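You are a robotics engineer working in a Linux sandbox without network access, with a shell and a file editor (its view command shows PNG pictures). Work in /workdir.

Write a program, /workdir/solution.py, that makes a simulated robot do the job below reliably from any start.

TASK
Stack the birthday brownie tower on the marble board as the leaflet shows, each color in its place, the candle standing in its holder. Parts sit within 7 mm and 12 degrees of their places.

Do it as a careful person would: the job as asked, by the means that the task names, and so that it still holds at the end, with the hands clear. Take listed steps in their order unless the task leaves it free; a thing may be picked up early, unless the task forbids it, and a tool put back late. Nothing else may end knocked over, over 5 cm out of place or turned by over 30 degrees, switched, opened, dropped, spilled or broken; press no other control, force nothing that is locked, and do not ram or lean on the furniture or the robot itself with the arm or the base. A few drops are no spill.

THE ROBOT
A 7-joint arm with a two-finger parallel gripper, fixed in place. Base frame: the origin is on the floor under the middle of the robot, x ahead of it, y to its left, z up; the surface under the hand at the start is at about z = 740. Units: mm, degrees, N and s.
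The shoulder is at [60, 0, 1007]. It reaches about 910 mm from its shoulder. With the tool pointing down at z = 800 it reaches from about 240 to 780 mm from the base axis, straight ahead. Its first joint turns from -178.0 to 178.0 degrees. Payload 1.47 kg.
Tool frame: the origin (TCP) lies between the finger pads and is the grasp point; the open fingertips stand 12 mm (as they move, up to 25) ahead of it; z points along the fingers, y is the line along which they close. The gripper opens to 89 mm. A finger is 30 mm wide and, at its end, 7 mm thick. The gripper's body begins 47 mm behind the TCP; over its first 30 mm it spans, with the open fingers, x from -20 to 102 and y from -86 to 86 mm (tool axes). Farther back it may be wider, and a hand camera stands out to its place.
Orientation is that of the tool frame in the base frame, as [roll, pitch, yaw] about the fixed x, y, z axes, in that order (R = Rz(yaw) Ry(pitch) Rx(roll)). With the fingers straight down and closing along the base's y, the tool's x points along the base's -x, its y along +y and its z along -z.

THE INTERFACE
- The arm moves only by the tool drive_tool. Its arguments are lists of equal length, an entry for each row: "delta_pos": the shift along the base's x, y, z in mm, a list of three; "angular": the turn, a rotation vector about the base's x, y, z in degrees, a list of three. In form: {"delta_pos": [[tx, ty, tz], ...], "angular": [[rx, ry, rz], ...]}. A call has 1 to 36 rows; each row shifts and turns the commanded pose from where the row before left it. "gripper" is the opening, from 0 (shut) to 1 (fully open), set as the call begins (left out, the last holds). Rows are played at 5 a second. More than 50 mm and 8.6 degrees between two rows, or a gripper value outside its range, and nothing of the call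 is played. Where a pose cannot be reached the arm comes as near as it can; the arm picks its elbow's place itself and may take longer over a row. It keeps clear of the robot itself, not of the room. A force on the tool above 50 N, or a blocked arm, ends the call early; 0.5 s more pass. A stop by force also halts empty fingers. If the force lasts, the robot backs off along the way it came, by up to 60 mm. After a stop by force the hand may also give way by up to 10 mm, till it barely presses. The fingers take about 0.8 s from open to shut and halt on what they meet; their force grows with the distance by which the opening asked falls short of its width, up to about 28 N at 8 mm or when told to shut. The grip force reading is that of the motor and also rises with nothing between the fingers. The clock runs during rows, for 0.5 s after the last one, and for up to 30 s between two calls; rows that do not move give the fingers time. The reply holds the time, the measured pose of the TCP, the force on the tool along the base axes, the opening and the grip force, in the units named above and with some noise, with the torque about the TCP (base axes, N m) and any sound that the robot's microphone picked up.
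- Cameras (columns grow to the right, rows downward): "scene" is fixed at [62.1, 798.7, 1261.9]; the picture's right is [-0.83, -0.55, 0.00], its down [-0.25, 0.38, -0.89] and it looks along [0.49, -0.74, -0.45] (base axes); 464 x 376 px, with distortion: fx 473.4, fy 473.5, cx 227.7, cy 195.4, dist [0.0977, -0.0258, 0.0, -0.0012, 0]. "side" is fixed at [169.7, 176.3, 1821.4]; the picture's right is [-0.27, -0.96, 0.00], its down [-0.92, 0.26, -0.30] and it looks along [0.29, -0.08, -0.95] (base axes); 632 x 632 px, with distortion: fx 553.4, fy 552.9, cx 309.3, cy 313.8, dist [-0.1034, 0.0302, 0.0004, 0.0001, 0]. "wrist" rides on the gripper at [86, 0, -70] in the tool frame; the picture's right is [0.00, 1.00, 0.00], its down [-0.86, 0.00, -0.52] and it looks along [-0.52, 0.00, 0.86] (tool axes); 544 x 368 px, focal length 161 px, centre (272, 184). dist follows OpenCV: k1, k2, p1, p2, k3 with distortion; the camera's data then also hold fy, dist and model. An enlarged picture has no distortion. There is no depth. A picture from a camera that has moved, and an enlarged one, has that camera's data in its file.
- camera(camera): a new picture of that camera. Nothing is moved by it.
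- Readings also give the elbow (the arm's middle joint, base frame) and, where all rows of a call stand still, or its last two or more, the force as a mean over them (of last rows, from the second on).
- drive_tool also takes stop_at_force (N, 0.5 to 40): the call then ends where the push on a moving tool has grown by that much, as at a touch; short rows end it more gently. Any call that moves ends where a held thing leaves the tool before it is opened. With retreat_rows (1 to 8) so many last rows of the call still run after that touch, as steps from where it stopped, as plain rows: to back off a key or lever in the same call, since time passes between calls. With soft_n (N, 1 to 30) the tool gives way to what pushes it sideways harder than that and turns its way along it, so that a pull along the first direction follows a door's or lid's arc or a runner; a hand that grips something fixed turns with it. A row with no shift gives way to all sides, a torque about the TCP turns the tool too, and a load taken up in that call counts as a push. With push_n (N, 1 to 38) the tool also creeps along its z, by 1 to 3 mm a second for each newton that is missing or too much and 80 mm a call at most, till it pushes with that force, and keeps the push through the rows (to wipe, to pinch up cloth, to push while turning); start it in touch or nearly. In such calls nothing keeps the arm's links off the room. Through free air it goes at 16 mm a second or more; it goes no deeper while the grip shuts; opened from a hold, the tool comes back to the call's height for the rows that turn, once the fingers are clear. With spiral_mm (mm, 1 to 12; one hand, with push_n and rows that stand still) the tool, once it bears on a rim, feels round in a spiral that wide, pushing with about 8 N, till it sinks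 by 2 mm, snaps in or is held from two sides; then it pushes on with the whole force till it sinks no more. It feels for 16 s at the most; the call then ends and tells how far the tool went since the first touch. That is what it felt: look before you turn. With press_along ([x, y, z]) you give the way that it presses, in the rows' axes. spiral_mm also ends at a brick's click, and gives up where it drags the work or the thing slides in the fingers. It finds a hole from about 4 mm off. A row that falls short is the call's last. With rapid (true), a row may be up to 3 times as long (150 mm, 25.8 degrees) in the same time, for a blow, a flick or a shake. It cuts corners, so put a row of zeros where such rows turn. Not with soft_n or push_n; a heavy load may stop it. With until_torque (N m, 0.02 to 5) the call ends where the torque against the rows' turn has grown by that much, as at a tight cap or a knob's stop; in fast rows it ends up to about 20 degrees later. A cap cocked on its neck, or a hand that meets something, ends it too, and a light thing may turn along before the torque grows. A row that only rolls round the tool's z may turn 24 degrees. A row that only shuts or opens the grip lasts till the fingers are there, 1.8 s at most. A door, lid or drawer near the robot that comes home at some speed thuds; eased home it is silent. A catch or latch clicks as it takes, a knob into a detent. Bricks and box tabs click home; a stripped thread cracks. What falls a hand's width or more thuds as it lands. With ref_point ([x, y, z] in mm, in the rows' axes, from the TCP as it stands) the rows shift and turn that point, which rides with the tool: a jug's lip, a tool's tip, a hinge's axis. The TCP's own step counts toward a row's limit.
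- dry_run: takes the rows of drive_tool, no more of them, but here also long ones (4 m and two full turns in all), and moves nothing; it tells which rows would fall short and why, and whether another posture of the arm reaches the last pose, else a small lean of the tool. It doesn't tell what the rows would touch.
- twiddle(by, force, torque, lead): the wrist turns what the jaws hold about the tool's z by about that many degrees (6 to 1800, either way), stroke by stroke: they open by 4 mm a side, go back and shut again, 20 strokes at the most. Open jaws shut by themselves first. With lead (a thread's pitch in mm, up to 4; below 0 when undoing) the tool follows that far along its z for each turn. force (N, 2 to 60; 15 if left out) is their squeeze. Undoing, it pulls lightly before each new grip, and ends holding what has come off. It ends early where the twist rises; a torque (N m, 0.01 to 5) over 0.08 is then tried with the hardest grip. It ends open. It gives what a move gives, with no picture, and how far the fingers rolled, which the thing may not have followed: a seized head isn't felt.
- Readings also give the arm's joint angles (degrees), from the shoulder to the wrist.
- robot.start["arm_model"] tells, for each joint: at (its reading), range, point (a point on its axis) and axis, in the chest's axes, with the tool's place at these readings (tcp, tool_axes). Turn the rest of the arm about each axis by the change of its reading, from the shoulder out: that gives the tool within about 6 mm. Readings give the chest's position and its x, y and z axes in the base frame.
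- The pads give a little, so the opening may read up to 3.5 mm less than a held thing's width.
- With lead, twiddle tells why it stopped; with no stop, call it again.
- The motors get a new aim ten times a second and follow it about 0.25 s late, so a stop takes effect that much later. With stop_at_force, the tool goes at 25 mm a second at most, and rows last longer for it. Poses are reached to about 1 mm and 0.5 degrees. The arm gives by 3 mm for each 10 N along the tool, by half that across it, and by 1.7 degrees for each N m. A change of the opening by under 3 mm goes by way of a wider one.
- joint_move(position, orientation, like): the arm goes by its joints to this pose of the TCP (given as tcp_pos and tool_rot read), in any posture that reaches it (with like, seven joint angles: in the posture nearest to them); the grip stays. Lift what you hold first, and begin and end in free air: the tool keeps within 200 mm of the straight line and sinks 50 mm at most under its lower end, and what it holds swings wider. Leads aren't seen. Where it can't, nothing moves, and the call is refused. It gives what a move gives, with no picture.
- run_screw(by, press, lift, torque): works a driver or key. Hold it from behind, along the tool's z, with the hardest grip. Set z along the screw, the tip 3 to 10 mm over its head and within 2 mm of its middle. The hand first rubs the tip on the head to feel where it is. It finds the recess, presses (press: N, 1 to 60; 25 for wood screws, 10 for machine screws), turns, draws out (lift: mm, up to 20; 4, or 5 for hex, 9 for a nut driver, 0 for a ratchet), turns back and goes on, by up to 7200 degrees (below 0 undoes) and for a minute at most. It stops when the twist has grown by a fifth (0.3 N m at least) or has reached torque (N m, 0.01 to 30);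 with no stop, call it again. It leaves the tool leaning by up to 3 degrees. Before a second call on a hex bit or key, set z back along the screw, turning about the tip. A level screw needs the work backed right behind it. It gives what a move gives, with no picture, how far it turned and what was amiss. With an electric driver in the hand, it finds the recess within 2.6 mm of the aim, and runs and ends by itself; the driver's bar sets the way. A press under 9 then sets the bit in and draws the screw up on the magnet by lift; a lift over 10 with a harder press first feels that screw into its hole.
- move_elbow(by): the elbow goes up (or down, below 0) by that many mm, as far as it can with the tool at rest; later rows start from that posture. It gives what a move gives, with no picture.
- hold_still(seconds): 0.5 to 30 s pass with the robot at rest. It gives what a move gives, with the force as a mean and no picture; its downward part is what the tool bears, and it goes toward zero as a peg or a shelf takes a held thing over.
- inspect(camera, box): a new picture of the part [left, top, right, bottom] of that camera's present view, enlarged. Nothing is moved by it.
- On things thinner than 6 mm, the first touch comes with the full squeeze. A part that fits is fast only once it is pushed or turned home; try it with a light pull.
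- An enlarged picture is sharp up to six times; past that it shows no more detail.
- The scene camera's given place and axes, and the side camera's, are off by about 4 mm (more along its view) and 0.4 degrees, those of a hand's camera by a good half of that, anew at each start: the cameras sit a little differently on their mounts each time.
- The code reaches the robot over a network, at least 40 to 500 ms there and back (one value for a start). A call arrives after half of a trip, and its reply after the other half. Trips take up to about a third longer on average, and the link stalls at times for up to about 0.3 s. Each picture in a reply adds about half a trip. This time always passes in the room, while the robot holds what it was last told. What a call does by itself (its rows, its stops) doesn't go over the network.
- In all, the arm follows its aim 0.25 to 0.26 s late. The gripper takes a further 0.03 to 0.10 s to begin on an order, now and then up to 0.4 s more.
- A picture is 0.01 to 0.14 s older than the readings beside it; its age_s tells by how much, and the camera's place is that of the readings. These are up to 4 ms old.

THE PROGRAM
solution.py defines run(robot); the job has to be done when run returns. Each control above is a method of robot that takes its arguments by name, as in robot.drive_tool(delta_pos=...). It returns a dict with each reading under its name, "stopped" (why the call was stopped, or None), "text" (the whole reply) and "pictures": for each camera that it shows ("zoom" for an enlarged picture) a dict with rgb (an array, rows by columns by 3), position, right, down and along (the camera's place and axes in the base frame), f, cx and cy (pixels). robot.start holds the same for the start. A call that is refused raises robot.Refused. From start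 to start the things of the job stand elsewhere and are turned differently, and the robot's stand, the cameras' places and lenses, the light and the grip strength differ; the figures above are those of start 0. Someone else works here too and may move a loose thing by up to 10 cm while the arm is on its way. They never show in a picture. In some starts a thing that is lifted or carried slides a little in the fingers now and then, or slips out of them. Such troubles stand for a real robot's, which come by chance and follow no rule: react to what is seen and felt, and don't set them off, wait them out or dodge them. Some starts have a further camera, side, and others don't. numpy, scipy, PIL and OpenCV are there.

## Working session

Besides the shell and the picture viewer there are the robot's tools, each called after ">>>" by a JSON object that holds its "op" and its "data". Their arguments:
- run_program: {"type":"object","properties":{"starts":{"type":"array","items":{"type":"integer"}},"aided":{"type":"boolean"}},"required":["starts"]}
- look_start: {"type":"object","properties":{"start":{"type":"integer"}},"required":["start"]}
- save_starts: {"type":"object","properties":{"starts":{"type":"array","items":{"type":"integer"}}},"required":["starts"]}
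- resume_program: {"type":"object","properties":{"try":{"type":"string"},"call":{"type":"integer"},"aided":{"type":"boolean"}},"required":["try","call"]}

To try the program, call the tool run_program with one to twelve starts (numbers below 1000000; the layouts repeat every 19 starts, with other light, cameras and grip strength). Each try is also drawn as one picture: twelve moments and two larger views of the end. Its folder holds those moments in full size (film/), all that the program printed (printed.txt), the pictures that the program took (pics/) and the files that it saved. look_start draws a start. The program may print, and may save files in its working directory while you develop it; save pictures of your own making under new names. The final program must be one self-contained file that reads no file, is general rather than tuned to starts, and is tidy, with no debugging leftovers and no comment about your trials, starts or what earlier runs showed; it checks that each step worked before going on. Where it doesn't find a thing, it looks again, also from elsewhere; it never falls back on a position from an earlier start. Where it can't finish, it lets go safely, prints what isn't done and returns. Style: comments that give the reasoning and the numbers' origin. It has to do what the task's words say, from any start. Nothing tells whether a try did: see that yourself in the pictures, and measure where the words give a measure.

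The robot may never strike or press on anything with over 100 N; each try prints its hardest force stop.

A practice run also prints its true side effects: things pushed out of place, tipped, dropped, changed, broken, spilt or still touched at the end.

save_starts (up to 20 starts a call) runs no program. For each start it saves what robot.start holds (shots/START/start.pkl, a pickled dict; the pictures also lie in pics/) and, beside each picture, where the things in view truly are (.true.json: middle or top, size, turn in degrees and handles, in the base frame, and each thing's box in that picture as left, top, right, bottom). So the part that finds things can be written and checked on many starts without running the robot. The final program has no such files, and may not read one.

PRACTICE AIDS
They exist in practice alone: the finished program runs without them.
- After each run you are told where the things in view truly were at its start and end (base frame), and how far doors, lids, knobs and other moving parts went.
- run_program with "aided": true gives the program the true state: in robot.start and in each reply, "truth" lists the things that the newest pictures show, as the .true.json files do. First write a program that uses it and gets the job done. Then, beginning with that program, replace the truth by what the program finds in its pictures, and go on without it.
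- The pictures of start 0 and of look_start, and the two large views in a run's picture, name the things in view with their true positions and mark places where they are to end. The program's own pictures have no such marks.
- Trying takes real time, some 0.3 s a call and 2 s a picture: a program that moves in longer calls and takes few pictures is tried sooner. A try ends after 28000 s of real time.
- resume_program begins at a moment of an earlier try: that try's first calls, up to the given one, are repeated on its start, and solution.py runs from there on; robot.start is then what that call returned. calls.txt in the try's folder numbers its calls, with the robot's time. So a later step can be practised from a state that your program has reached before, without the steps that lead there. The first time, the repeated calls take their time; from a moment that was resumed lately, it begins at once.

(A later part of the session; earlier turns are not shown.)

```bash
cd /workdir; cat src/c_arm.py
```

```text
# ---------------------------------------------------------------- the arm

class Arm:
    """Moves the hand through poses and takes its pictures."""
    OPEN = 89.0
    HOME = np.array([430.0, 0.0, 1020.0, 0.0, 0.0])

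    def __init__(self, robot):
        self.robot, self.state = robot, robot.start
        picture = robot.start["pictures"]["wrist"]
        # The wrist camera in the tool's frame; calibrating corrects both.
        self.lens = self.axes.T @ (picture["position"] - self.position)
        self.sight = Rotation.from_matrix(self.camera_axes(picture) @ self.axes).as_matrix()
        self.white = {}
        self.aim = self.aim_axes = None     # the commanded pose, from which rows count

    @staticmethod
    def camera_axes(picture):
        return np.array([picture["right"], picture["down"], picture["along"]])

    @property
    def position(self):
        return np.array(self.state["tcp_pos"], float)

    @property
    def axes(self):
        return Rotation.from_euler("xyz", self.state["tool_rot"], degrees=True).as_matrix()

    @property
    def width(self):
        return self.state["gripper_width"]

    @property
    def wound(self):
        """Where two joints turn about nearly the same line, 1 and 3 or 5 and 7, they creep in
        opposite ways, till one of them is at its end."""
        angles = self.state["joint angles"]
        return abs(angles[2]) > 60 or abs(angles[4]) > 90

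    def unfold(self):
        """Goes home, to the posture with the elbow up and joints 1, 3, 5 and 7 in the middle."""
        self.state = self.robot.joint_move(position=self.HOME[:3].tolist(), orientation=[180, 0, 0],
                                           like=[0, -20, 0, 130, 0, 70, 0])
        self.aim, self.aim_axes = self.HOME.copy(), attitude(0, 0)

    def waypoints(self, targets, step, swing):
        poses = [self.aim]
        for target, length in zip(targets, np.broadcast_to(step, len(targets))):
            change = target - poses[-1]
            count = int(np.ceil(max(np.linalg.norm(change[:3]) / length, np.linalg.norm(change[3:]) / swing, 1)))
            poses += list(poses[-1] + change * np.arange(1, count + 1)[:, None] / count)
        return poses[1:]

    def rows(self, poses):
        axes = [self.aim_axes] + [attitude(*pose[3:]) for pose in poses]
        return {"delta_pos": np.diff([self.aim] + poses, axis=0)[:, :3].tolist(),
                "angular": [Rotation.from_matrix(b @ a.T).as_rotvec(degrees=True).tolist() for a, b in zip(axes, axes[1:])]}

    def can_reach(self, targets):
        return not self.robot.dry_run(**self.rows(self.waypoints(targets, 150, 30)[:36])).get("would fall short")

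    def move(self, *targets, step=45, rest=2, opening=None, feel=None):
        """Goes through these poses in straight lines; step is the mm a row, for all or for each.
        With feel (N) it stops at a touch and then returns True."""
        poses = self.waypoints(targets, step, 8)
        poses += [(poses or [self.aim])[-1]] * rest     # the arm follows late and needs these rows to settle
        options = {} if opening is None else {"gripper": opening / self.OPEN}
        if feel:
            options["stop_at_force"] = feel
        for first in range(0, len(poses), 36):
            batch = poses[first:first + 36]
            self.state = self.robot.drive_tool(**self.rows(batch), **options)
            self.aim, self.aim_axes = batch[-1].copy(), attitude(*batch[-1][3:])
            stopped = self.state["stopped"]
            if stopped:
                touched = feel and "as was asked" in stopped
                self.take_aim(batch[0][3], keep_line=touched)
                if touched:
                    return True
                raise Mishap(stopped)
        # After a fast move the arm stays up to 4 mm from its aim; a slow one brings it within 1 mm.
        if np.linalg.norm(self.position - self.aim[:3]) > 10 or "out of reach" in self.state["text"]:
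            self.take_aim(self.aim[3])
            raise Mishap("the arm fell short of its goal")
        return False

    def take_aim(self, yaw, keep_line=False):
        """After a stop the commanded pose is known only from the readings."""
        if keep_line:
            self.aim[2] = self.position[2]
            return
        self.state = self.robot.hold_still(seconds=0.5)
        self.aim_axes = self.axes
        yaw += wrap(bearing(self.axes[:, 1]) + 90 - yaw)
        fingers = self.axes[:, 2]
        self.aim = np.r_[self.position, yaw, np.degrees(np.arctan2(fingers @ heading(yaw), -fingers[2]))]

    def grip(self, opening):
        self.move(rest=1, opening=opening)

    def look(self, point=None, radius=None, camera="wrist"):
        """A new view, enlarged to show about this radius (mm) round the point."""
        def view_of(picture):
            if camera == "wrist":
                place = self.position + self.axes @ self.lens, self.sight @ self.axes.T
            else:
                place = picture["position"], self.camera_axes(picture)
            return View(picture, *place, self.white.get(camera), hand_boxes(self.position, self.axes, self.width)[0])

        if point is None:
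            return view_of(self.robot.camera(camera=camera)["pictures"][camera])
        whole = view_of(self.robot.start["pictures"][camera])
        size = np.array(whole.rgb.shape[1::-1])
        half = size / 2 * np.clip(radius * whole.scale(point) / (size[1] / 2), 1 / 6, 1)    # sharp up to six times
        middle = np.clip(whole.project(point), half, size - half)
        box = [int(round(edge)) for edge in (*(middle - half), *(middle + half))]
        return view_of(self.robot.inspect(camera=camera, box=box)["pictures"]["zoom"])

    def facing(self, point, yaw, tilt, distance, ahead=8):
        """The pose that has the point at this distance from the camera, so many degrees
        above the picture's middle, where the fingers don't hide it."""
        ray = self.sight[2] * np.cos(np.radians(ahead)) - self.sight[1] * np.sin(np.radians(ahead))
        return np.r_[point - attitude(yaw, tilt) @ (self.lens + ray * distance), yaw, tilt]
```

```bash
cd /workdir; sed -n 1,350p src/d_job.py
```

```text
# ---------------------------------------------------------------- the job

# A way to take or set down a thing: the pose, the pose to come down from, the fingers' opening.
Option = collections.namedtuple("Option", "cost pose above opening body")


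class Job:
    DEEP, SHALLOW = 14.0, 6.5   # how far the fingers reach down a square; only their last 7.5 mm are thin
    CEILING = 1130.0

    def __init__(self, robot):
        self.arm = Arm(robot)
        self.table = 740.0      # as the robot's description gives it, till it is measured
        self.board = None
        self.things = []        # all that has been found, but for the load
        self.load = None        # what the hand holds, in the tool's frame
        self.vacant = []        # flat places from which a square was taken
        self.trued = [0] * len(PLAN)

    def others(self, *bodies):
        return [thing for thing in self.things if thing not in bodies]

    def all_of(self, kind):
        return [thing for thing in self.things if thing.kind == kind]

    def floor_at(self, point, body=None):
        """Level of the highest flat thing under this point."""
        return max([self.table] + [thing.top for thing in self.others(body)
                                   if thing.lean < 10 and thing.kind != "candle" and thing.centre[2] < point[2]
                                   and all(abs((point - thing.centre) @ thing.axes)[:2] < thing.half[:2])])

    # ------------------------------------------------------------ getting about

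    def carried(self, position, axes):
        """The load in the room, with the tool at that place."""
        return Body(self.load.kind, position + axes @ self.load.centre, axes @ self.load.axes)

    def clearance(self, pose, opening, ignore=None, with_load=False):
        axes = attitude(*pose[3:])
        ours = sum(hand_boxes(pose[:3], axes, opening), [])
        if with_load and self.load:
            ours.append(self.carried(pose[:3], axes).box)
        # The table counts as 4 mm lower, since the fingertips may go right down to it.
        table = (np.array([700, 0, self.table - 104]), np.eye(3), np.array([500, 900, 100]))
        return gap(ours, [table] + [thing.box for thing in self.others(ignore)])

    def route(self, pose, opening):
        """Up, across and down, no higher than it takes to pass everything by 14 mm, which is as
        far as a load can slide in the fingers. At a pinch 4 mm will do."""
        start = self.arm.aim
        count = int(max(apart(start, pose) / 25, abs(pose - start)[3:].max() / 10)) + 2
        for room, level in itertools.product((14, 4), np.arange(min(start[2], pose[2]), self.CEILING, 8)):
            ends = [raised(end, max(0, level - end[2])) for end in (start, pose)]
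            if all(self.clearance(point, opening, with_load=True) > room for point in np.linspace(*ends, count)):
                return ends + [pose]
        return None

    def travel(self, pose, opening=None, rest=2):
        way = self.route(pose, opening or self.arm.width)
        if way is None:
            raise Mishap("no clear way for the hand")
        self.arm.move(*way, opening=opening, rest=rest)

    def go_home(self):
        try:
            self.travel(self.arm.HOME, None if self.load else self.arm.OPEN)
        except Mishap:
            # A joint is at its end. The joint move sinks by 50 mm at most, so from this height it is safe.
            if self.arm.position[2] < self.table + 200:
                raise
        self.arm.unfold()

    def unwind(self):
        if self.arm.wound:
            self.go_home()

    def cheapest(self, options, wanted):
        """The cheapest option that is clear and within reach. Less room than wanted adds to the cost."""
        queue = sorted((option.cost, order, False, option) for order, option in enumerate(options))
        too_far = set()
        while queue:
            cost, order, weighed, option = heapq.heappop(queue)
            stance = (id(option.body), *np.round(option.pose[3:]))
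            if stance in too_far:
                continue
            if not weighed:
                room = self.clearance(option.pose, option.opening, ignore=option.body)
                if room > 0.5:
                    heapq.heappush(queue, (cost + 6 * max(0, wanted - room), order, True, option))
                continue
            way = self.route(option.above, option.opening)
            if way and self.arm.can_reach(way + [option.pose]):
                return option
            too_far.add(stance)
        return None

    # ------------------------------------------------------------ finding things

    def overview(self, x, y, yaw=0, radius=265):
        """A picture from 350 mm above this place; at a tilt of 31 the camera looks straight down."""
        below = np.array([x, y, self.table])
        arm = self.arm
        self.unwind()
        self.travel(arm.facing(below, yaw, 31, 350, ahead=0), None if self.load else arm.OPEN)
        view = arm.look(below + heading(yaw) * 110, radius)
        if self.load:
            view.hand += [points for _, points in self.carried(arm.position, arm.axes).parts()]
        return view

    def locate_board(self):
        for x, y in ((560, 0), (520, 200), (520, -200)):
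            view = self.overview(x, y, radius=400)
            if view.white is None:
                # Till the paper is found, the brightest part of the picture stands for white.
                pixels = view.rgb.reshape(-1, 3)
                view.white = np.median(pixels[pixels[:, 2] > np.percentile(pixels[:, 2], 95)], axis=0)
            board = find_board(view, self.table)
            if board.match > 0.5:
                break
        else:
            raise Mishap("the board is not to be seen")
        if self.board is None:
            self.board = board
            self.things.append(board)
            self.arm.white["wrist"] = paper_colour(view, board)
            self.arm.white["scene"] = paper_colour(self.arm.look(board.centre, 150, "scene"), board)
        self.board.become(fit([board], [view], self.others(self.board), SLIDE + SPIN))

    def calibrate(self):
        """The wrist camera sits up to 4 mm and half a degree from its given place. Views of the
        empty board's outlines from five sides give its true place, and the board's with it."""
        arm, shots = self.arm, []
        for yaw, tilt in ((-80, 30), (-60, 0), (0, 10), (60, 0), (80, 30)):
            self.travel(arm.facing(self.board.along(9), yaw, tilt, 240, ahead=12))
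            view = arm.look(self.board.along(9), 115)
            shots.append((view, arm.position, arm.axes, *find_marks(view, self.board)))
        marks, across = grid_marks()

        def corrected(change):
            return arm.lens + change[:3], arm.sight @ turn(change[3:6]), self.board.moved(change[6:9], Z * change[9])

        def misses(change):
            lens, sight, board = corrected(change)
            errors = []
            for view, position, axes, found, pixels in shots:
                view.position, view.axes = position + axes @ lens, sight @ axes.T
                spots = (view.cast(pixels, board.top) - board.centre) @ board.axes
                errors.append(((spots - marks[found]) * across[found]).sum(axis=1))
            return np.concatenate(errors)

        if min(len(pixels) for *_, pixels in shots) < 60:
            raise Mishap("the board's outlines are not where the board was")
        best = least_squares(misses, np.zeros(10), loss="soft_l1", f_scale=0.2)
        if np.percentile(abs(best.fun), 85) > 0.5:
            raise Mishap("the views of the board disagree")
        arm.lens, arm.sight, board = corrected(best.x)
        self.board.become(board)
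        self.table = board.bottom
        # The exposure varies, and the paper's colour is truest where it is least bright.
        arm.white["wrist"] = min((paper_colour(view, board) for view, *_ in shots), key=sum)

    def find_leaflet(self, views):
        """The leaflet is in the hand's way and has pictures of squares, so its place matters."""
        lean = turn(Y * 30)
        guesses = [Body("leaflet", [self.board.centre[0] + x, y, self.table] + lean @ [80, 0, 148.5], lean)
                   for y in (100, -100, 300) for x in (160, 260)]
        return fit(guesses, views, [self.board], np.array(SLIDE + SPIN) * [6, 6, 1, 1, 1, 1], margin=250)

    def attitudes(self, kind, point, anyhow):
        """First guesses at how a thing of this kind stands there, or with anyhow, lies there."""
        if kind == "stand":
            return [Body(kind, [*point[:2], self.table + 11], turn(Z * yaw)) for yaw in range(0, 180, 30)]
        if kind in PINS:
            floor = self.floor_at(point + Z * 8)
            guesses = [Body(kind, [*point[:2], floor + (0 if kind == "holder" else 14)], floor=floor)]
            # A lying holder rests on its flange and one end.
            leans = {"holder": (55, 110), "candle": (90,)}[kind]
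            poses = [turn(Z * yaw) @ turn(Y * lean) for lean in leans for yaw in range(0, 360, 45)]
        else:
            guesses = [Body(kind, point, turn(Z * yaw)) for yaw in (0, 30, 60)]
            poses = [turn(Z * yaw) @ turn(Y * 90) for yaw in range(0, 360 if kind == "iced" else 180, 45)]
            poses += [turn(Z * yaw) @ turn(Y * 180) for yaw in (0, 45) if kind == "iced"]
        return guesses + [Body(kind, point, axes) for axes in poses if anyhow]

    def search(self, kind, views):
        """The best fit for one more thing of this kind, among the patches that nothing explains."""
        colours = {colour for colour, _ in KINDS[kind][1]}
        size = {"holder": 12, "candle": 3, "stand": 60}.get(kind, 30)
        levels = self.table + (np.arange(4, 150, 8) if kind in PINS else np.arange(16, 110, 14))
        best = None
        for point in itertools.islice(peaks(views, colours, self.things, size, levels), 4):
            if kind in PINS:
                # They are too small to judge from so high up, and nothing else has their colours.
                return Body(kind, point)
            if kind in SQUARES:
                # Height is told poorly from here, so it is taken from what lies beneath; trays are 4 mm thick.
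                point[2] = max(self.floor_at(point), self.table + 4) + HIGH / 2
            body = fit(self.attitudes(kind, point, False), views, self.things, SLIDE + SPIN, margin=40)
            if best is None or body.match > best.match:
                best = body
            if body.match > 0.8:
                body.sure = True
                break
        return best if best and best.match > 0.4 else None

    def survey(self):
        """Looks over the whole table: keeps what is still in its place and searches for the rest."""
        side = 1 if self.arm.aim[1] > 0 else -1
        views = [self.overview(560, y * side) for y in (260, 0, -260)]
        # The tower's squares hide one another, so they are judged in close views only.
        built = self.built()
        if not self.board_stays(views):
            self.locate_board()
            built = []
        for leaflet in self.all_of("leaflet"):
            self.things.remove(leaflet)
        self.things.append(self.find_leaflet(views))
        for thing in self.others(self.board, *self.all_of("leaflet"), *built):
            if not (thing.sure and self.refit(thing, views, noise=6)):
                self.things.remove(thing)
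        # Where something is missing, there are further views from the near and far sides.
        for places in ([], [(450, 250, 60), (450, -250, -60)], [(680, -250, 0), (680, 250, 0)]):
            views += [self.overview(*place) for place in places]
            for kind in self.missing():
                body = self.search(kind, views)
                if body:
                    self.things.append(body)
            if not self.missing():
                break

    def missing(self):
        kit = [*PINS, "stand"] + [kind for kind, *_ in PLAN]
        for thing in self.things + [self.load] * bool(self.load):
            if thing.kind in kit:
                kit.remove(thing.kind)
        return kit

    def board_stays(self, views, *before):
        """Shadows on the board shift this fit by up to 6 mm, so only twice that counts as a move."""
        board = fit([self.board], views, self.others(self.board) + list(before), SLIDE + SPIN)
        return board.seen < 0.05 or (board.match > 0.6 and apart(board.centre, self.board.centre) < 12
                                     and abs(board.yaw - self.board.yaw) < 6)

    def refit(self, body, views, noise=0.0, rise=False):
        """Whether the body is still about where it was. Its place is brought up to date, unless
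        the change is no more than the noise of these views (mm)."""
        found = fit([body], views, self.others(body), SLIDE + SPIN * (body.kind not in PINS) + RISE * rise)
        if found.seen < 0.2:
            return noise > 0
        if found.match < (0.5 if body.kind in PINS else 0.75) or np.linalg.norm(found.centre - body.centre) > 12:
            return False
        if max(apart(found.centre, body.centre), abs(wrap(found.yaw - body.yaw)) / 2) >= noise:
            body.become(found)
        return True

    def examine(self, body):
        """Slanted close views from three sides tell how a thing lies. The camera looks back at
        a near thing, and out at a far one."""
        views = []
        outward = bearing(body.centre)
        self.unwind()
        for yaw, tilt, ahead in ((-75, -15, 8), (0, 0, 8), (75, -15, 8), (-50, 20, 38), (50, 20, 38), (0, 20, 38),
                                 (-25, 30, 32), (25, 30, 32)):
            pose = self.arm.facing(body.centre, outward + yaw, tilt, 190, ahead)
            if len(views) < 3 and self.cheapest([Option(0, pose, pose, self.arm.OPEN, None)], 0):
                self.travel(pose, self.arm.OPEN)
                views.append(self.arm.look(body.centre, 60))
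        if len(views) < 2:
            raise Mishap(f"no close view of the {body.kind}")
        self.things.remove(body)
        freedoms = SLIDE + RISE + TIP + SPIN
        found = fit(self.attitudes(body.kind, body.centre, False), views, self.things, freedoms, margin=25)
        if found.match < 0.85 or found.lean > 10:
            found = fit(self.attitudes(body.kind, body.centre, True), views, self.things, freedoms, margin=45)
        if found.match < 0.6:
            raise Mishap(f"the {body.kind} is not where it seemed to be")
        body.become(found)
        body.sure = True
        self.things.append(body)

    # ------------------------------------------------------------ taking hold

    def grip_pose(self, point, depth, yaw, tilt, width):
        """The pose with the pads round this point and their lowest corner a depth below it.
        Tilted pads reach down with one corner, so the point is taken nearer that corner."""
        side = 1 if tilt >= 0 else -1
        corner = point - Z * depth - heading(yaw) * side * 15 * (1 - abs(tilt) / 45)
        return np.r_[corner - attitude(yaw, tilt) @ [-15 * side, 0, fingertip(width)], yaw, tilt]

    def stances(self, body):
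        """Yields (cost, yaw, tilt) for the ways to take a body so that a turn about the line of
        closing will stand it upright. Pins are best taken at a tilt of 25: the wrist camera then
        looks along them, and the arm reaches 100 mm further."""
        pin, up = body.kind in PINS, body.axes[:, 2]
        if pin and body.lean < 15:
            yaws = range(-90, 91, 15)
        elif pin:
            yaws = [bearing(up), bearing(-up)]
        else:
            levelest = min(abs(body.axes[2, :2]))
            yaws = [bearing(np.cross(axis, Z) * sign) for axis in body.axes.T[:2] for sign in (1, -1)
                    if abs(axis[2]) < levelest + 0.15]
        for yaw in yaws:
            rise = np.degrees(np.arctan2(up @ heading(yaw), up[2]))
            if body.kind == "iced":
                rise = rise if abs(rise) < 135 else wrap(rise - 90)     # upside down: onto its side first
            rises = [rise] if pin or body.kind == "iced" else [rise, wrap(rise + 180)]
            for rise, tilt in itertools.product(rises, (25, 33, 41, 10, 0, -10, -20, -30) if pin else (0, 15, 30, -15, -30, 60)):
                if -35 <= tilt + rise <= (95 if pin else 65):
                    best = 25 if pin else 0
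                    yield (abs(tilt - best) + 2 * abs(tilt + rise - best) + abs(yaw - bearing(body.centre)) / 8
                           + abs(yaw - self.arm.aim[3]) / 15 + 30 * (abs(yaw) > 135)), yaw, tilt

    def grasps(self, body, shallow):
        """Yields the options for taking a body."""
        for cost, yaw, tilt in self.stances(body):
            if body.kind in PINS:
                # The holder is taken by its tube, just clear of the flange; the candle so high that
                # the fingers will stay clear of the holder.
                point, depth, width = (body.along(9.5), 6, 13) if body.kind == "holder" else (body.along(6), 8, 7)
                if body.lean > 15:
                    depth = min(8, point[2] - self.floor_at(point, body) - 1)
                ways = [(extra, self.grip_pose(point, depth, yaw, tilt, width), opening) for extra, opening in ((0, 32), (15, 22))]
            else:
                # In a crowd the fingers open less, reach less deep, or take the square off its middle.
                grips = [(0, self.DEEP, 58), (8, self.DEEP, 52)] * (not shallow) + [(60, self.SHALLOW, 52), (70, self.SHALLOW, 48)]
                ways = [(extra + 3 * abs(aside), self.grip_pose(body.centre + Z * HIGH / 2 + heading(yaw) * aside,
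                                                               depth + abs(tilt) / 4, yaw, tilt, SIDE), opening)
                        for extra, depth, opening in grips for aside in (0, 8, -8, 15, -15)]
            for extra, pose, opening in ways:
                yield Option(cost + extra + apart(body.centre, self.board.centre) / 30, pose, self.hover(body, pose), opening, body)

    def hover(self, body, pose):
        """The pose above a grasp at which the fingertips are well clear of the thing."""
        return raised(pose, body.top + 44 - pose[2])

    def best_grasp(self, bodies, shallow):
        option = self.cheapest([option for body in bodies for option in self.grasps(body, shallow)], 6)
        if option is None:
            raise Mishap(f"no room or reach to take the {bodies[0].kind}")
        return option

    def fetch(self, bodies, shallow=False):
        """Takes the handiest of these things, looking at it and its neighbours once more just before."""
        arm = self.arm
        for body in [body for body in bodies if not body.sure]:
            self.examine(body)
        self.unwind()
        option = self.best_grasp(bodies, shallow)
        body = option.body
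```

```bash
cd /workdir; sed -n 351,700p src/d_job.py
```

```text
        self.travel(option.above, option.opening)
        view = arm.look(body.centre, 50 if body.kind in PINS else 75)
        if not self.refit(body, [view], rise=body.kind in SQUARES and not shallow):
            body.sure = False
            raise Mishap(f"the {body.kind} is no longer where it was")
        for other in self.others(body):
            if other.kind in SQUARES and apart(other.centre, body.centre) < 80 and apart(other.centre, self.board.centre) > 100:
                self.refit(other, [view], noise=1.5)
        _, pose, above, opening, _ = self.best_grasp([body], shallow)
        self.travel(above, opening, rest=0)
        if arm.move(raised(pose, 4), pose, step=[5, 2], feel=3):
            if arm.position[2] > pose[2] + 3:
                body.sure = False
                raise Mishap(f"the fingers met something on their way down to the {body.kind}")
            arm.move(raised(arm.aim, 1))
        # Asking for 6 mm less than a square's width holds it without crushing it.
        arm.grip(0 if body.kind in PINS else SIDE - 6)
        if not self.holds(body.kind):
            body.sure = False
            width = arm.width
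            arm.grip(opening)
            raise Mishap(f"the fingers closed to {width:.0f} mm on the {body.kind}")
        self.things.remove(body)
        self.load = Body(body.kind, arm.axes.T @ (body.centre - arm.position), arm.axes.T @ body.axes)
        # The pads centre the thing and turn it square to themselves.
        self.load.centre[1] = 0
        up = self.load.axes[:, 2] * [1, 0, 1]
        self.load.axes = turn(Y * np.degrees(np.arctan2(up[0], up[2])))
        if body.kind in SQUARES and body.lean < 5 and apart(body.centre, self.board.centre) > 180:
            self.vacant.append(body)

    def holds(self, kind):
        low, high = {"holder": (9, 24), "candle": (3.5, 9)}.get(kind, (38.5, 47))
        return low < self.arm.width < high

    def measure_load(self, views, noise=0.0):
        """Brings the load's place in the hand up to date. Between the pads it can only shift
        along them, most readily downwards, and turn about the line of closing."""
        arm = self.arm
        if not self.holds(self.load.kind):
            raise Mishap(f"the {self.load.kind} is no longer in the hand")
        ahead, across = heading(arm.aim[3]), arm.axes[:, 1]
        freedoms = [np.r_[ahead * 2, 0, 0, 0], np.r_[Z * -4, 0, 0, 0], np.r_[0, 0, 0, across * 4]]
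        expected = self.carried(arm.position, arm.axes)
        found = fit([expected], views, self.things, freedoms, margin=25, stiffness=0.001 if len(views) > 1 else 0.004)
        if found.match > 0.5 and np.linalg.norm(found.centre - expected.centre) > noise:
            self.load = Body(found.kind, arm.axes.T @ (found.centre - arm.position), arm.axes.T @ found.axes)
        return found

    def upright_tilt(self):
        """The tool's tilt at which the load stands upright. Where the wrist can't go so far,
        a square is turned onto another of its faces."""
        up = self.load.axes[:, 2]
        tilt = np.degrees(np.arctan2(up[0], -up[2]))
        if self.load.kind in PINS:
            return tilt
        turns = (0, 90, -90, 180) if self.load.kind == "iced" else (0, 180, 90, -90)
        return next(wrap(tilt + angle) for angle in turns if -40 < wrap(tilt + angle) < 70)

    def holding_at(self, point, level, yaw, tilt):
        """The pose that puts the point at this level on the load's axis at that place."""
        return np.r_[point - attitude(yaw, tilt) @ self.load.along(level), yaw, tilt]

    def let_go(self, opening):
        """Opens, rises clear of the thing, and returns it as it now stands in the room."""
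        arm = self.arm
        body = self.carried(arm.position, arm.axes)
        arm.grip(opening)
        self.load = None
        self.things.append(body)
        arm.move(self.hover(body, arm.aim), step=15)
        return body

    # ------------------------------------------------------------ the squares

    def slot(self, index):
        kind, forward, left, layer = PLAN[index]
        return Body(kind, self.board.centre + self.board.axes @ [forward * PITCH, left * PITCH, 9 + HIGH * (layer + 0.5)],
                    self.board.axes)

    def occupant(self, slot):
        for thing in self.all_of(slot.kind):
            if thing.sure and thing.lean < 6 and apart(thing.centre, slot.centre) < 14 and abs(thing.top - slot.top) < 6:
                return thing
        return None

    def built(self):
        return [square for square in (self.occupant(self.slot(index)) for index in range(len(PLAN))) if square]

    @staticmethod
    def misfit(square, slot):
        """How far a square is off, as a share of the 7 mm and 12 degrees allowed."""
        return max(apart(square.centre, slot.centre) / 7, abs(wrap(square.yaw - slot.yaw, 90)) / 12)

    def placing(self, goal, height):
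        """The best option for setting the load down at the goal, or None. A finger's rib is 14 mm
        thick and the gaps are 15 mm, so with a neighbour on both of its axes the square is set
        down 3 mm away from one of them, which leaves the fingers room to open."""
        tilt, options = self.upright_tilt(), []
        for quarter, aside in itertools.product(range(-2, 3), (0, 3, -3, 4.5, -4.5)):
            yaw = wrap(goal.yaw, 90) + 90 * quarter
            place = goal.moved(heading(yaw + 90) * aside)
            pose = self.holding_at(place.centre, 0, yaw, tilt)
            cost = 20 * abs(aside) + abs(yaw - self.arm.aim[3]) / 10 + abs(yaw) * (0.05 + abs(tilt) / 50)
            if abs(yaw) < 150:
                options.append(Option(cost, pose, raised(pose, height), SIDE + 5, place))
        return self.cheapest(options, 12)

    def lower(self, pose, slack):
        """Lowers the load till it rests, at 10 mm a second over the last stretch."""
        arm = self.arm
        arm.move(raised(pose, min(slack, arm.aim[2] - pose[2])), raised(pose, -8), step=[5, 2], feel=2.5, rest=0)
        if arm.position[2] > pose[2] + slack:
            arm.move(raised(arm.aim, 15))
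            raise Mishap(f"the {self.load.kind} met something above its place")

    def set_down(self, option):
        """Carries the square over its place, checks it and the board there, and sets it down."""
        arm, centre, (yaw, tilt) = self.arm, option.body.centre, option.pose[3:]
        height = option.above[2] - option.pose[2]
        self.travel(option.above)
        if height > HIGH:
            view = arm.look(self.carried(arm.position, arm.axes).centre, 110)
            square = self.measure_load([view], noise=4)
            if not self.board_stays([view], square):
                raise Mishap("the board is no longer where it was")
            arm.move(raised(self.holding_at(centre, 0, yaw, tilt), height - 5), rest=1)
        self.lower(self.holding_at(centre, 0, yaw, tilt), 11)
        square = self.let_go(option.opening)
        if square.lean < 20:
            square.become(Body(square.kind, [*square.centre[:2], centre[2]], turn(Z * yaw)))
            square.sure = self.refit(square, [arm.look(square.centre, 55)])
        if not square.sure:
            self.examine(square)

    def park(self):
        """Sets the load down on a place that a square has left free."""
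        here = self.arm.position
        for spot in sorted(self.vacant, key=lambda spot: apart(spot.centre, here) + np.linalg.norm(spot.centre[:2])):
            if gap([spot.box], [thing.box for thing in self.things]) < 15:
                continue
            height = abs(attitude(0, self.upright_tilt()) @ self.load.axes)[2] @ self.load.half
            goal = spot.moved(Z * (height - HIGH / 2))
            option = self.placing(goal, 35)
            if option:
                return self.set_down(option)
        raise Mishap("no free place to set the load down")

    def fill(self, index):
        """Brings a square to this place of the plan, or trues up the one that is there."""
        slot = self.slot(index)
        square = self.occupant(slot)
        height = HIGH + 12
        if square:
            self.trued[index] += 1
            self.fetch([square], shallow=True)
            height = 4
        elif not (self.load and self.load.kind == slot.kind):
            loose = [thing for thing in self.others(*self.built()) if thing.kind in SQUARES]
            # A square that has come to lie on the board has to go first, whatever its colour.
            strays = [thing for thing in loose if gap([thing.box], [self.board.moved(Z * 30).box]) < -10 or thing.bottom > self.board.top + 10]
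            choices = strays or [thing for thing in loose if thing.kind == slot.kind]
            if not choices:
                raise Mishap(f"no {slot.kind} square is to be seen")
            self.fetch(choices)
        # A square that needs the hand to lean far is set down elsewhere first, to be taken anew.
        tilt = self.upright_tilt()
        ready = self.load.kind == slot.kind and abs(tilt) < 20 and self.carried(slot.centre, attitude(0, tilt)).lean < 5
        option = ready and self.placing(slot, height)
        if option:
            self.set_down(option)
        else:
            self.park()

    def check_tower(self):
        """Looks straight down on the tower, since setting one square down may nudge another."""
        self.travel(self.arm.facing(self.board.along(9 + HIGH), 0, 22, 250), self.arm.OPEN)
        view = self.arm.look(self.board.along(9 + HIGH), 110)
        for square in self.built():
            if not self.refit(square, [view], noise=2):
                square.sure = False
                raise Mishap(f"a {square.kind} square of the tower is out of place")

    # ------------------------------------------------------------ holder and candle

    SINK = {"holder": 15.0, "candle": 12.0}     # the peg's length, and the depth of the holder's bore

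    def socket(self, kind):
        """What a pin goes into."""
        return self.all_of("iced" if kind == "holder" else "holder")[0]

    def planted(self, pin):
        socket = self.socket(pin.kind)
        seat = socket.along(socket.half[2] - self.SINK[pin.kind])
        foot = pin.along(-pin.half[2])
        return pin.sure and pin.lean < 10 and apart(foot, seat) < 4 and abs(foot[2] - seat[2]) < 4

    def plant(self, kind):
        """Sets the holder's peg in the iced square, or the candle in the holder."""
        arm, socket = self.arm, self.socket(kind)
        # With the line of closing towards the scene camera, that camera sees just those
        # shifts and turns that the pads leave free.
        yaw = wrap(bearing(socket.centre - arm.robot.start["pictures"]["scene"]["position"]) + 90, 180)
        hole = Body("hole", socket.along(socket.half[2]))
        if not self.load:
            self.travel(arm.facing(hole.centre, yaw, 25, 150, ahead=6), 60)
            view = arm.look(hole.centre, 25)
            hole = fit([hole], [view], [], SLIDE, margin=6)
            if hole.match < 0.6 or not self.refit(socket, [view]):
                socket.sure = False
                raise Mishap(f"the hole of the {socket.kind} is not where it was")
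            socket.centre[:2] += (hole.centre - socket.along(socket.half[2]))[:2]
            if not self.all_of(kind):
                raise Mishap(f"the {kind} is not to be seen")
            self.fetch(self.all_of(kind))
            # Out of its hole in the stand, straight up.
            arm.move(raised(arm.aim, 24), step=6, rest=0)
        foot = -self.load.half[2]
        self.travel(self.holding_at(hole.centre + Z * 14, foot, yaw, self.upright_tilt()))
        # After a miss, the aim is varied by less than the play between pin and hole.
        for nudge in [(0, 0), (0, 0), (0.7, 0), (-0.7, 0), (0, 0.7), (0, -0.7), (1, 1), (-1, -1), (1, -1), (-1, 1)]:
            mouth = hole.centre + [*nudge, 0]
            for _ in range(4):
                pin = self.measure_load(self.views_of_pin(socket))
                if pin.match < 0.5:
                    raise Mishap(f"the {kind} can't be made out in the hand")
                if apart(pin.along(foot), mouth) < 1.5 and pin.lean < 2.5 and pin.along(foot)[2] < mouth[2] + 10:
                    break
                arm.move(self.holding_at(mouth + Z * 7, foot, yaw, self.upright_tilt()), step=10)
            self.line_up(mouth + Z * 3, foot)
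            arm.move(raised(arm.aim, -3 - self.SINK[kind] - 3), step=1, feel=3, rest=0)
            sunk = mouth[2] - self.carried(arm.position, arm.axes).along(foot)[2]
            if sunk > self.SINK[kind] - 4:
                pin = self.let_go(arm.width + 10)
                self.examine(pin)
                return
            arm.move(raised(arm.aim, sunk + 7), step=5)
        raise Mishap(f"the {kind} does not go into the {socket.kind}")

    def views_of_pin(self, socket):
        """The load from above and from the side. The scene camera's place is known only to a
        few mm, so its view is shifted till it shows the socket where the wrist camera found it."""
        arm = self.arm
        pin = self.carried(arm.position, arm.axes)
        views = [arm.look(pin.centre, 35)]
        side = arm.look((pin.centre + socket.centre) / 2, 65, "scene")
        shifts = [np.r_[axis * 4, 0, 0, 0] for axis in side.axes[:2]]
        guesses = [socket.moved(side.axes[:2].T @ shift) for shift in ((0, 0), (10, 10), (10, -10), (-10, 10), (-10, -10))]
        for guesses in (guesses, [socket]):     # roughly, then finely
            found = fit(guesses, [side], self.others(socket), shifts, margin=30)
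            side.position = side.position - (found.centre - socket.centre)
        return views + [side] * bool(found.match > 0.6)

    def line_up(self, point, level):
        """Brings the load's end over a point. The arm heeds no change under 1 mm, so each
        correction goes by way of a pose 3 mm higher."""
        arm = self.arm
        for gain in (1, 0.8, 0.6, 0.5, 0.5, 0.5, 0.5, 0.5):
            error = point - self.carried(arm.position, arm.axes).along(level)
            if np.hypot(*error[:2]) < 0.45 and abs(error[2]) < 2:
                return
            pose = arm.aim + np.r_[gain * error, 0, 0]
            arm.move(raised(pose, 3), pose, step=3)

    # ------------------------------------------------------------ the whole

    def undone(self):
        """What is not yet as the leaflet shows it, in the leaflet's order: (name, step)."""
        steps = []
        for index, (kind, forward, left, layer) in enumerate(PLAN):
            slot = self.slot(index)
            square = self.occupant(slot)
            covered = any(thing.bottom > slot.top - 6 and apart(thing.centre, slot.centre) < 50
                          for thing in self.things if thing.kind in SQUARES + PINS)
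            # Two thirds of what is allowed leave 2 mm for the error of the measurement.
            limit = 1.0 if covered or self.trued[index] >= 3 else 0.7
            if not square or self.misfit(square, slot) > limit:
                steps.append((f"{kind} square at ({forward}, {left}) of layer {layer + 1}", layer, lambda index=index: self.fill(index)))
        for kind in PINS:
            if steps or not any(self.planted(pin) for pin in self.all_of(kind)):
                steps.append((kind, 3, lambda kind=kind: self.plant(kind)))
        return steps

    def withdraw(self):
        """After a mishap: finds out whether the load is still held, and rises clear."""
        arm = self.arm
        arm.take_aim(arm.aim[3])
        if self.load and not self.holds(self.load.kind):
            self.load = None
        arm.move(raised(arm.aim, 40), step=20)
        self.go_home()

    def work(self):
        self.arm.unfold()
        calibrated = surveyed = False
        checked = 0     # so many layers have been looked over since they were finished
        mishaps = 0
        for _ in range(60):
            try:
                if not surveyed:
                    if mishaps:
                        self.withdraw()
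                    if not calibrated:
                        self.locate_board()
                        self.calibrate()
                        calibrated = True
                    self.survey()
                    surveyed = True
                steps = self.undone()
                stage = steps[0][1] if steps else 4
                if stage > checked and not self.load:
                    self.check_tower()
                    checked = stage
                elif steps:
                    checked = min(checked, stage)
                    steps[0][2]()
                else:
                    return
            except (Mishap, self.arm.robot.Refused) as mishap:
                print("Looking again:", mishap)
                mishaps += 1
                if mishaps > 12:
                    return
                surveyed, checked = False, -1


def run(robot):
    job = Job(robot)
    job.work()
    job.go_home()
    left = [name for name, *_ in job.undone()]
    print("Not done: " + "; ".join(left) if left else "The tower stands, with holder and candle.")
```

```bash
cd /workdir; cat dev/debug.py dev/errs.py dev/pics.py dev/off2.py dev/ed.py dev/short.py; ls runs; ls runs/016_start17; nproc
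```

```text
# ================= development harness (not part of the final program)
import pickle as _pk, time as _time, traceback as _tb, sys as _sys, zlib as _zl
_LOG = []
_REC = []
_CAP = 650
_TRUTH = {'t': [], 'time': 0}
_NAME = {'fudge brownie': 'fudge', 'blondie': 'blondie', 'red velvet square': 'red', 'iced square': 'iced', 'marble board': 'board', 'candle holder': 'holder'}
def _log(*a):
    _LOG.append(f"[{len(_REC)} t={_TRUTH['time']:.0f}] " + ' '.join(str(np.round(x, 2).tolist()) if isinstance(x, (np.ndarray, float, np.floating)) else str(x) for x in a))
class _Recorder:
    def __init__(s, robot):
        s._r = robot; s.start = robot.start; s.Refused = robot.Refused
    def __getattr__(s, name):
        def call(**kw):
            if len(_REC) > _CAP: raise SystemExit('call cap')
            r = getattr(s._r, name)(**kw)
            if name in ('joint_move', 'move_elbow') or len(kw.get('delta_pos', [])) > 7 and name == 'drive_tool': _log('   j', name, np.round(r['tcp_pos']).astype(int).tolist(), np.round(r['tool_rot']).astype(int).tolist(), np.round(r['joint angles']).astype(int).tolist())
            if r.get('stopped') and 'as was asked' not in r['stopped']: _log('   STOP', r['stopped'])
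            _REC.append((name, kw, {**r, 'pictures': {c: {k: v for k, v in p.items() if k != 'rgb'} for c, p in r.get('pictures', {}).items()}}))
            if r.get('would fall short'): _log('   dry', r['text'][:260].replace('\n', ' '))
            if r.get('truth') and r.get('pictures'): _TRUTH['t'] = r['truth']
            if 't' in r: _TRUTH['time'] = r['t']
            return r
        return call
_fit = fit
def fit(guesses, views, others, freedoms, *a, **k):
    b = _fit(guesses, views, others, freedoms, *a, **k)
    T = [t for t in _TRUTH['t'] if _NAME.get(t['name']) == b.kind]
    e = ''
    if T:
        t = min(T, key=lambda t: np.linalg.norm(b.centre - t['centre']))
        e = f"err {np.round(b.centre - t['centre'], 1).tolist()} {wrap(b.yaw - t['yaw'], 90):.1f} tilt {t['tilt']}"
    _log('   fit', _sys._getframe(1).f_code.co_name, b.kind, np.round(b.centre, 1), f'yaw {b.yaw:.1f} lean {b.lean:.1f} m {b.match:.2f} s {b.seen:.2f} d {np.round(b.centre - guesses[0].centre, 1).tolist()}', e)
    return b
def _trace(name):
    f = getattr(Job, name)
    def g(self, *a, **k):
        _log(name, *[x.kind if isinstance(x, Body) else x for x in a if not isinstance(x, list)])
        try:
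            r = f(self, *a, **k)
        except Mishap as m:
            _log('!!', name, m); raise
        if name in ('fetch', 'lower', 'line_up'): _log('  ->', self.arm.position, self.arm.aim, 'w', self.arm.width, 'load', self.load.centre, self.upright_tilt())
        if name == 'calibrate': _log('  ->', self.arm.lens, self.board.centre, self.board.yaw, self.arm.white)
        return r
    setattr(Job, name, g)
for _n in ('calibrate', 'survey', 'examine', 'fetch', 'fill', 'park', 'lower', 'check_tower', 'plant', 'line_up', 'let_go', 'withdraw', 'go_home', 'locate_board'): _trace(_n)
_run = run
def run(robot):
    t0 = _time.process_time(); _LOG.clear(); _REC.clear()
    try:
        _run(_Recorder(robot))
    except BaseException:
        _log(_tb.format_exc()); print(_tb.format_exc()[-700:])
    finally:
        open('trace.txt', 'w').write('\n'.join(_LOG) + '\n')
        if type(robot).__name__ != 'Replay': _pk.dump((robot.start, _REC), open('rec.pkl', 'wb'))
        print(f"calls {len(_REC)} t {_TRUTH['time']:.0f} cpu {_time.process_time() - t0:.0f}")
import pickle,sys,numpy as np
def errs(run,a,b):
    s,rec=pickle.load(open(f'runs/{run}/rec.pkl','rb')); c=None
    for i,(n,k,r) in enumerate(rec[:b]):
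        if n=='joint_move': c=np.array(k['position'],float)
        elif n=='drive_tool':
            d=np.array(k['delta_pos']); c=c+d.sum(0)
            if i+1>=a: print(i+1,len(d),'sum',np.round(d.sum(0),1),'pos',r['tcp_pos'],'err',np.round(r['tcp_pos']-c,1),'F',r['contact_force'],'w',r['gripper_width'],(r['stopped'] or '')[:40])
            if r['stopped']:
                if 'as was asked' in r['stopped']: c[2]=r['tcp_pos'][2]
                else: c=np.array(r['tcp_pos'])
if __name__=='__main__': errs(sys.argv[1],int(sys.argv[2]),int(sys.argv[3]))
"""python3 dev/pics.py RUN from to [cols] [W]: montage of the pictures taken in those calls -> /tmp/m.png"""
import sys,pickle; sys.path.insert(0,'/workdir/dev')
from mont import mont
from replay import record
s,rec=record(sys.argv[1]); a,b=int(sys.argv[2]),int(sys.argv[3])
P=[(i+1,list(r['pictures'].values())[0]['rgb']) for i,(n,k,r) in enumerate(rec) if r.get('pictures') and a<=i+1<=b]
mont([p for _,p in P],'/tmp/m.png',int(sys.argv[4]) if len(sys.argv)>4 else 3,int(sys.argv[5]) if len(sys.argv)>5 else 480,[i for i,_ in P])
"""offline: run(RUN, upto) replays the recorded run with the sources saved in that run, capturing views by call number"""
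import sys,pickle,numpy as np; sys.path.insert(0,'/workdir/dev')
from replay import Replay
import os
def capture(run):
    src=open(f'/workdir/runs/{run}/solution.py').read(); ns={}
    exec(compile(src,'x','exec'),ns)
    V={}; J=[]; F=[]
    look=ns['Arm'].look
    def l(self,*a,**k):
        v=look(self,*a,**k); V[len(ns['_REC'])]=v; return v
    ns['Arm'].look=l
    init=ns['Job'].__init__
    def i(self,r): init(self,r); J.append(self)
    ns['Job'].__init__=i
    f0=ns['fit']
    import copy
    def f(g,v,o,fr,*a,**k):
        b=f0(g,v,o,fr,*a,**k); F.append(dict(call=len(ns['_REC']),who=sys._getframe(1).f_code.co_name,g=copy.deepcopy(g),v=v,o=copy.deepcopy(o),fr=fr,k=k,b=copy.deepcopy(b))); return b
    ns['fit']=f
    d=os.getcwd(); os.chdir('/tmp'); ns['run'](Replay(run)); os.chdir(d)
    return ns,J[0],V,F
PAL={'brown':(120,60,0),'yellow':(255,220,0),'red':(255,0,0),'white':(255,255,255),'pink':(255,100,220),'blue':(0,60,255)}
def classes(v):
    im=np.full(v.rgb.shape,70,np.uint8)
    for k,c in PAL.items(): im[v.colour(k)>0]=c
    return im
class Ed:
    def __init__(s,f): s.f=f'/workdir/src/{f}.py' if '/' not in f else f; s.s=open(s.f).read()
    def r(s,a,b):
        assert s.s.count(a)==1,(s.s.count(a),a); s.s=s.s.replace(a,b); return s
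    def span(s,a,b,new):
        assert s.s.count(a)==1,(s.s.count(a),a); i=s.s.index(a); j=s.s.index(b,i+1) if b else len(s.s); s.s=s.s[:i]+new+s.s[j:]; return s
    def w(s): open(s.f,'w').write(s.s)

PLAN[:] = [(k, a, b, l - 1) for k, a, b, l in PLAN[9:]]
def _missing(self):
    kit = ["holder", "candle", "stand"] + ["fudge"] * 7 + ["blondie"] * 4 + ["red"] * 2 + ["iced"]
    for thing in self.things + [self.load] * bool(self.load):
        if thing.kind in kit: kit.remove(thing.kind)
    return kit
Job.missing = _missing
_CAP = 250
002_start0
003_start0
004_start0
005_start6
006_start1
007_start4
007_start6
007_start9
008_start20
008_start21
008_start22
008_start24
008_start25
008_start26
008_start27
008_start29
009_start0
009_start14
010_start0
010_start14
011_start0
012_start1
012_start4
013_start1
013_start2
013_start4
014_start17
014_start9
015_start1
016_start17
016_start22
calls.txt
film
film.png
pics
printed.txt
rec.pkl
solution.py
trace.txt
2
```

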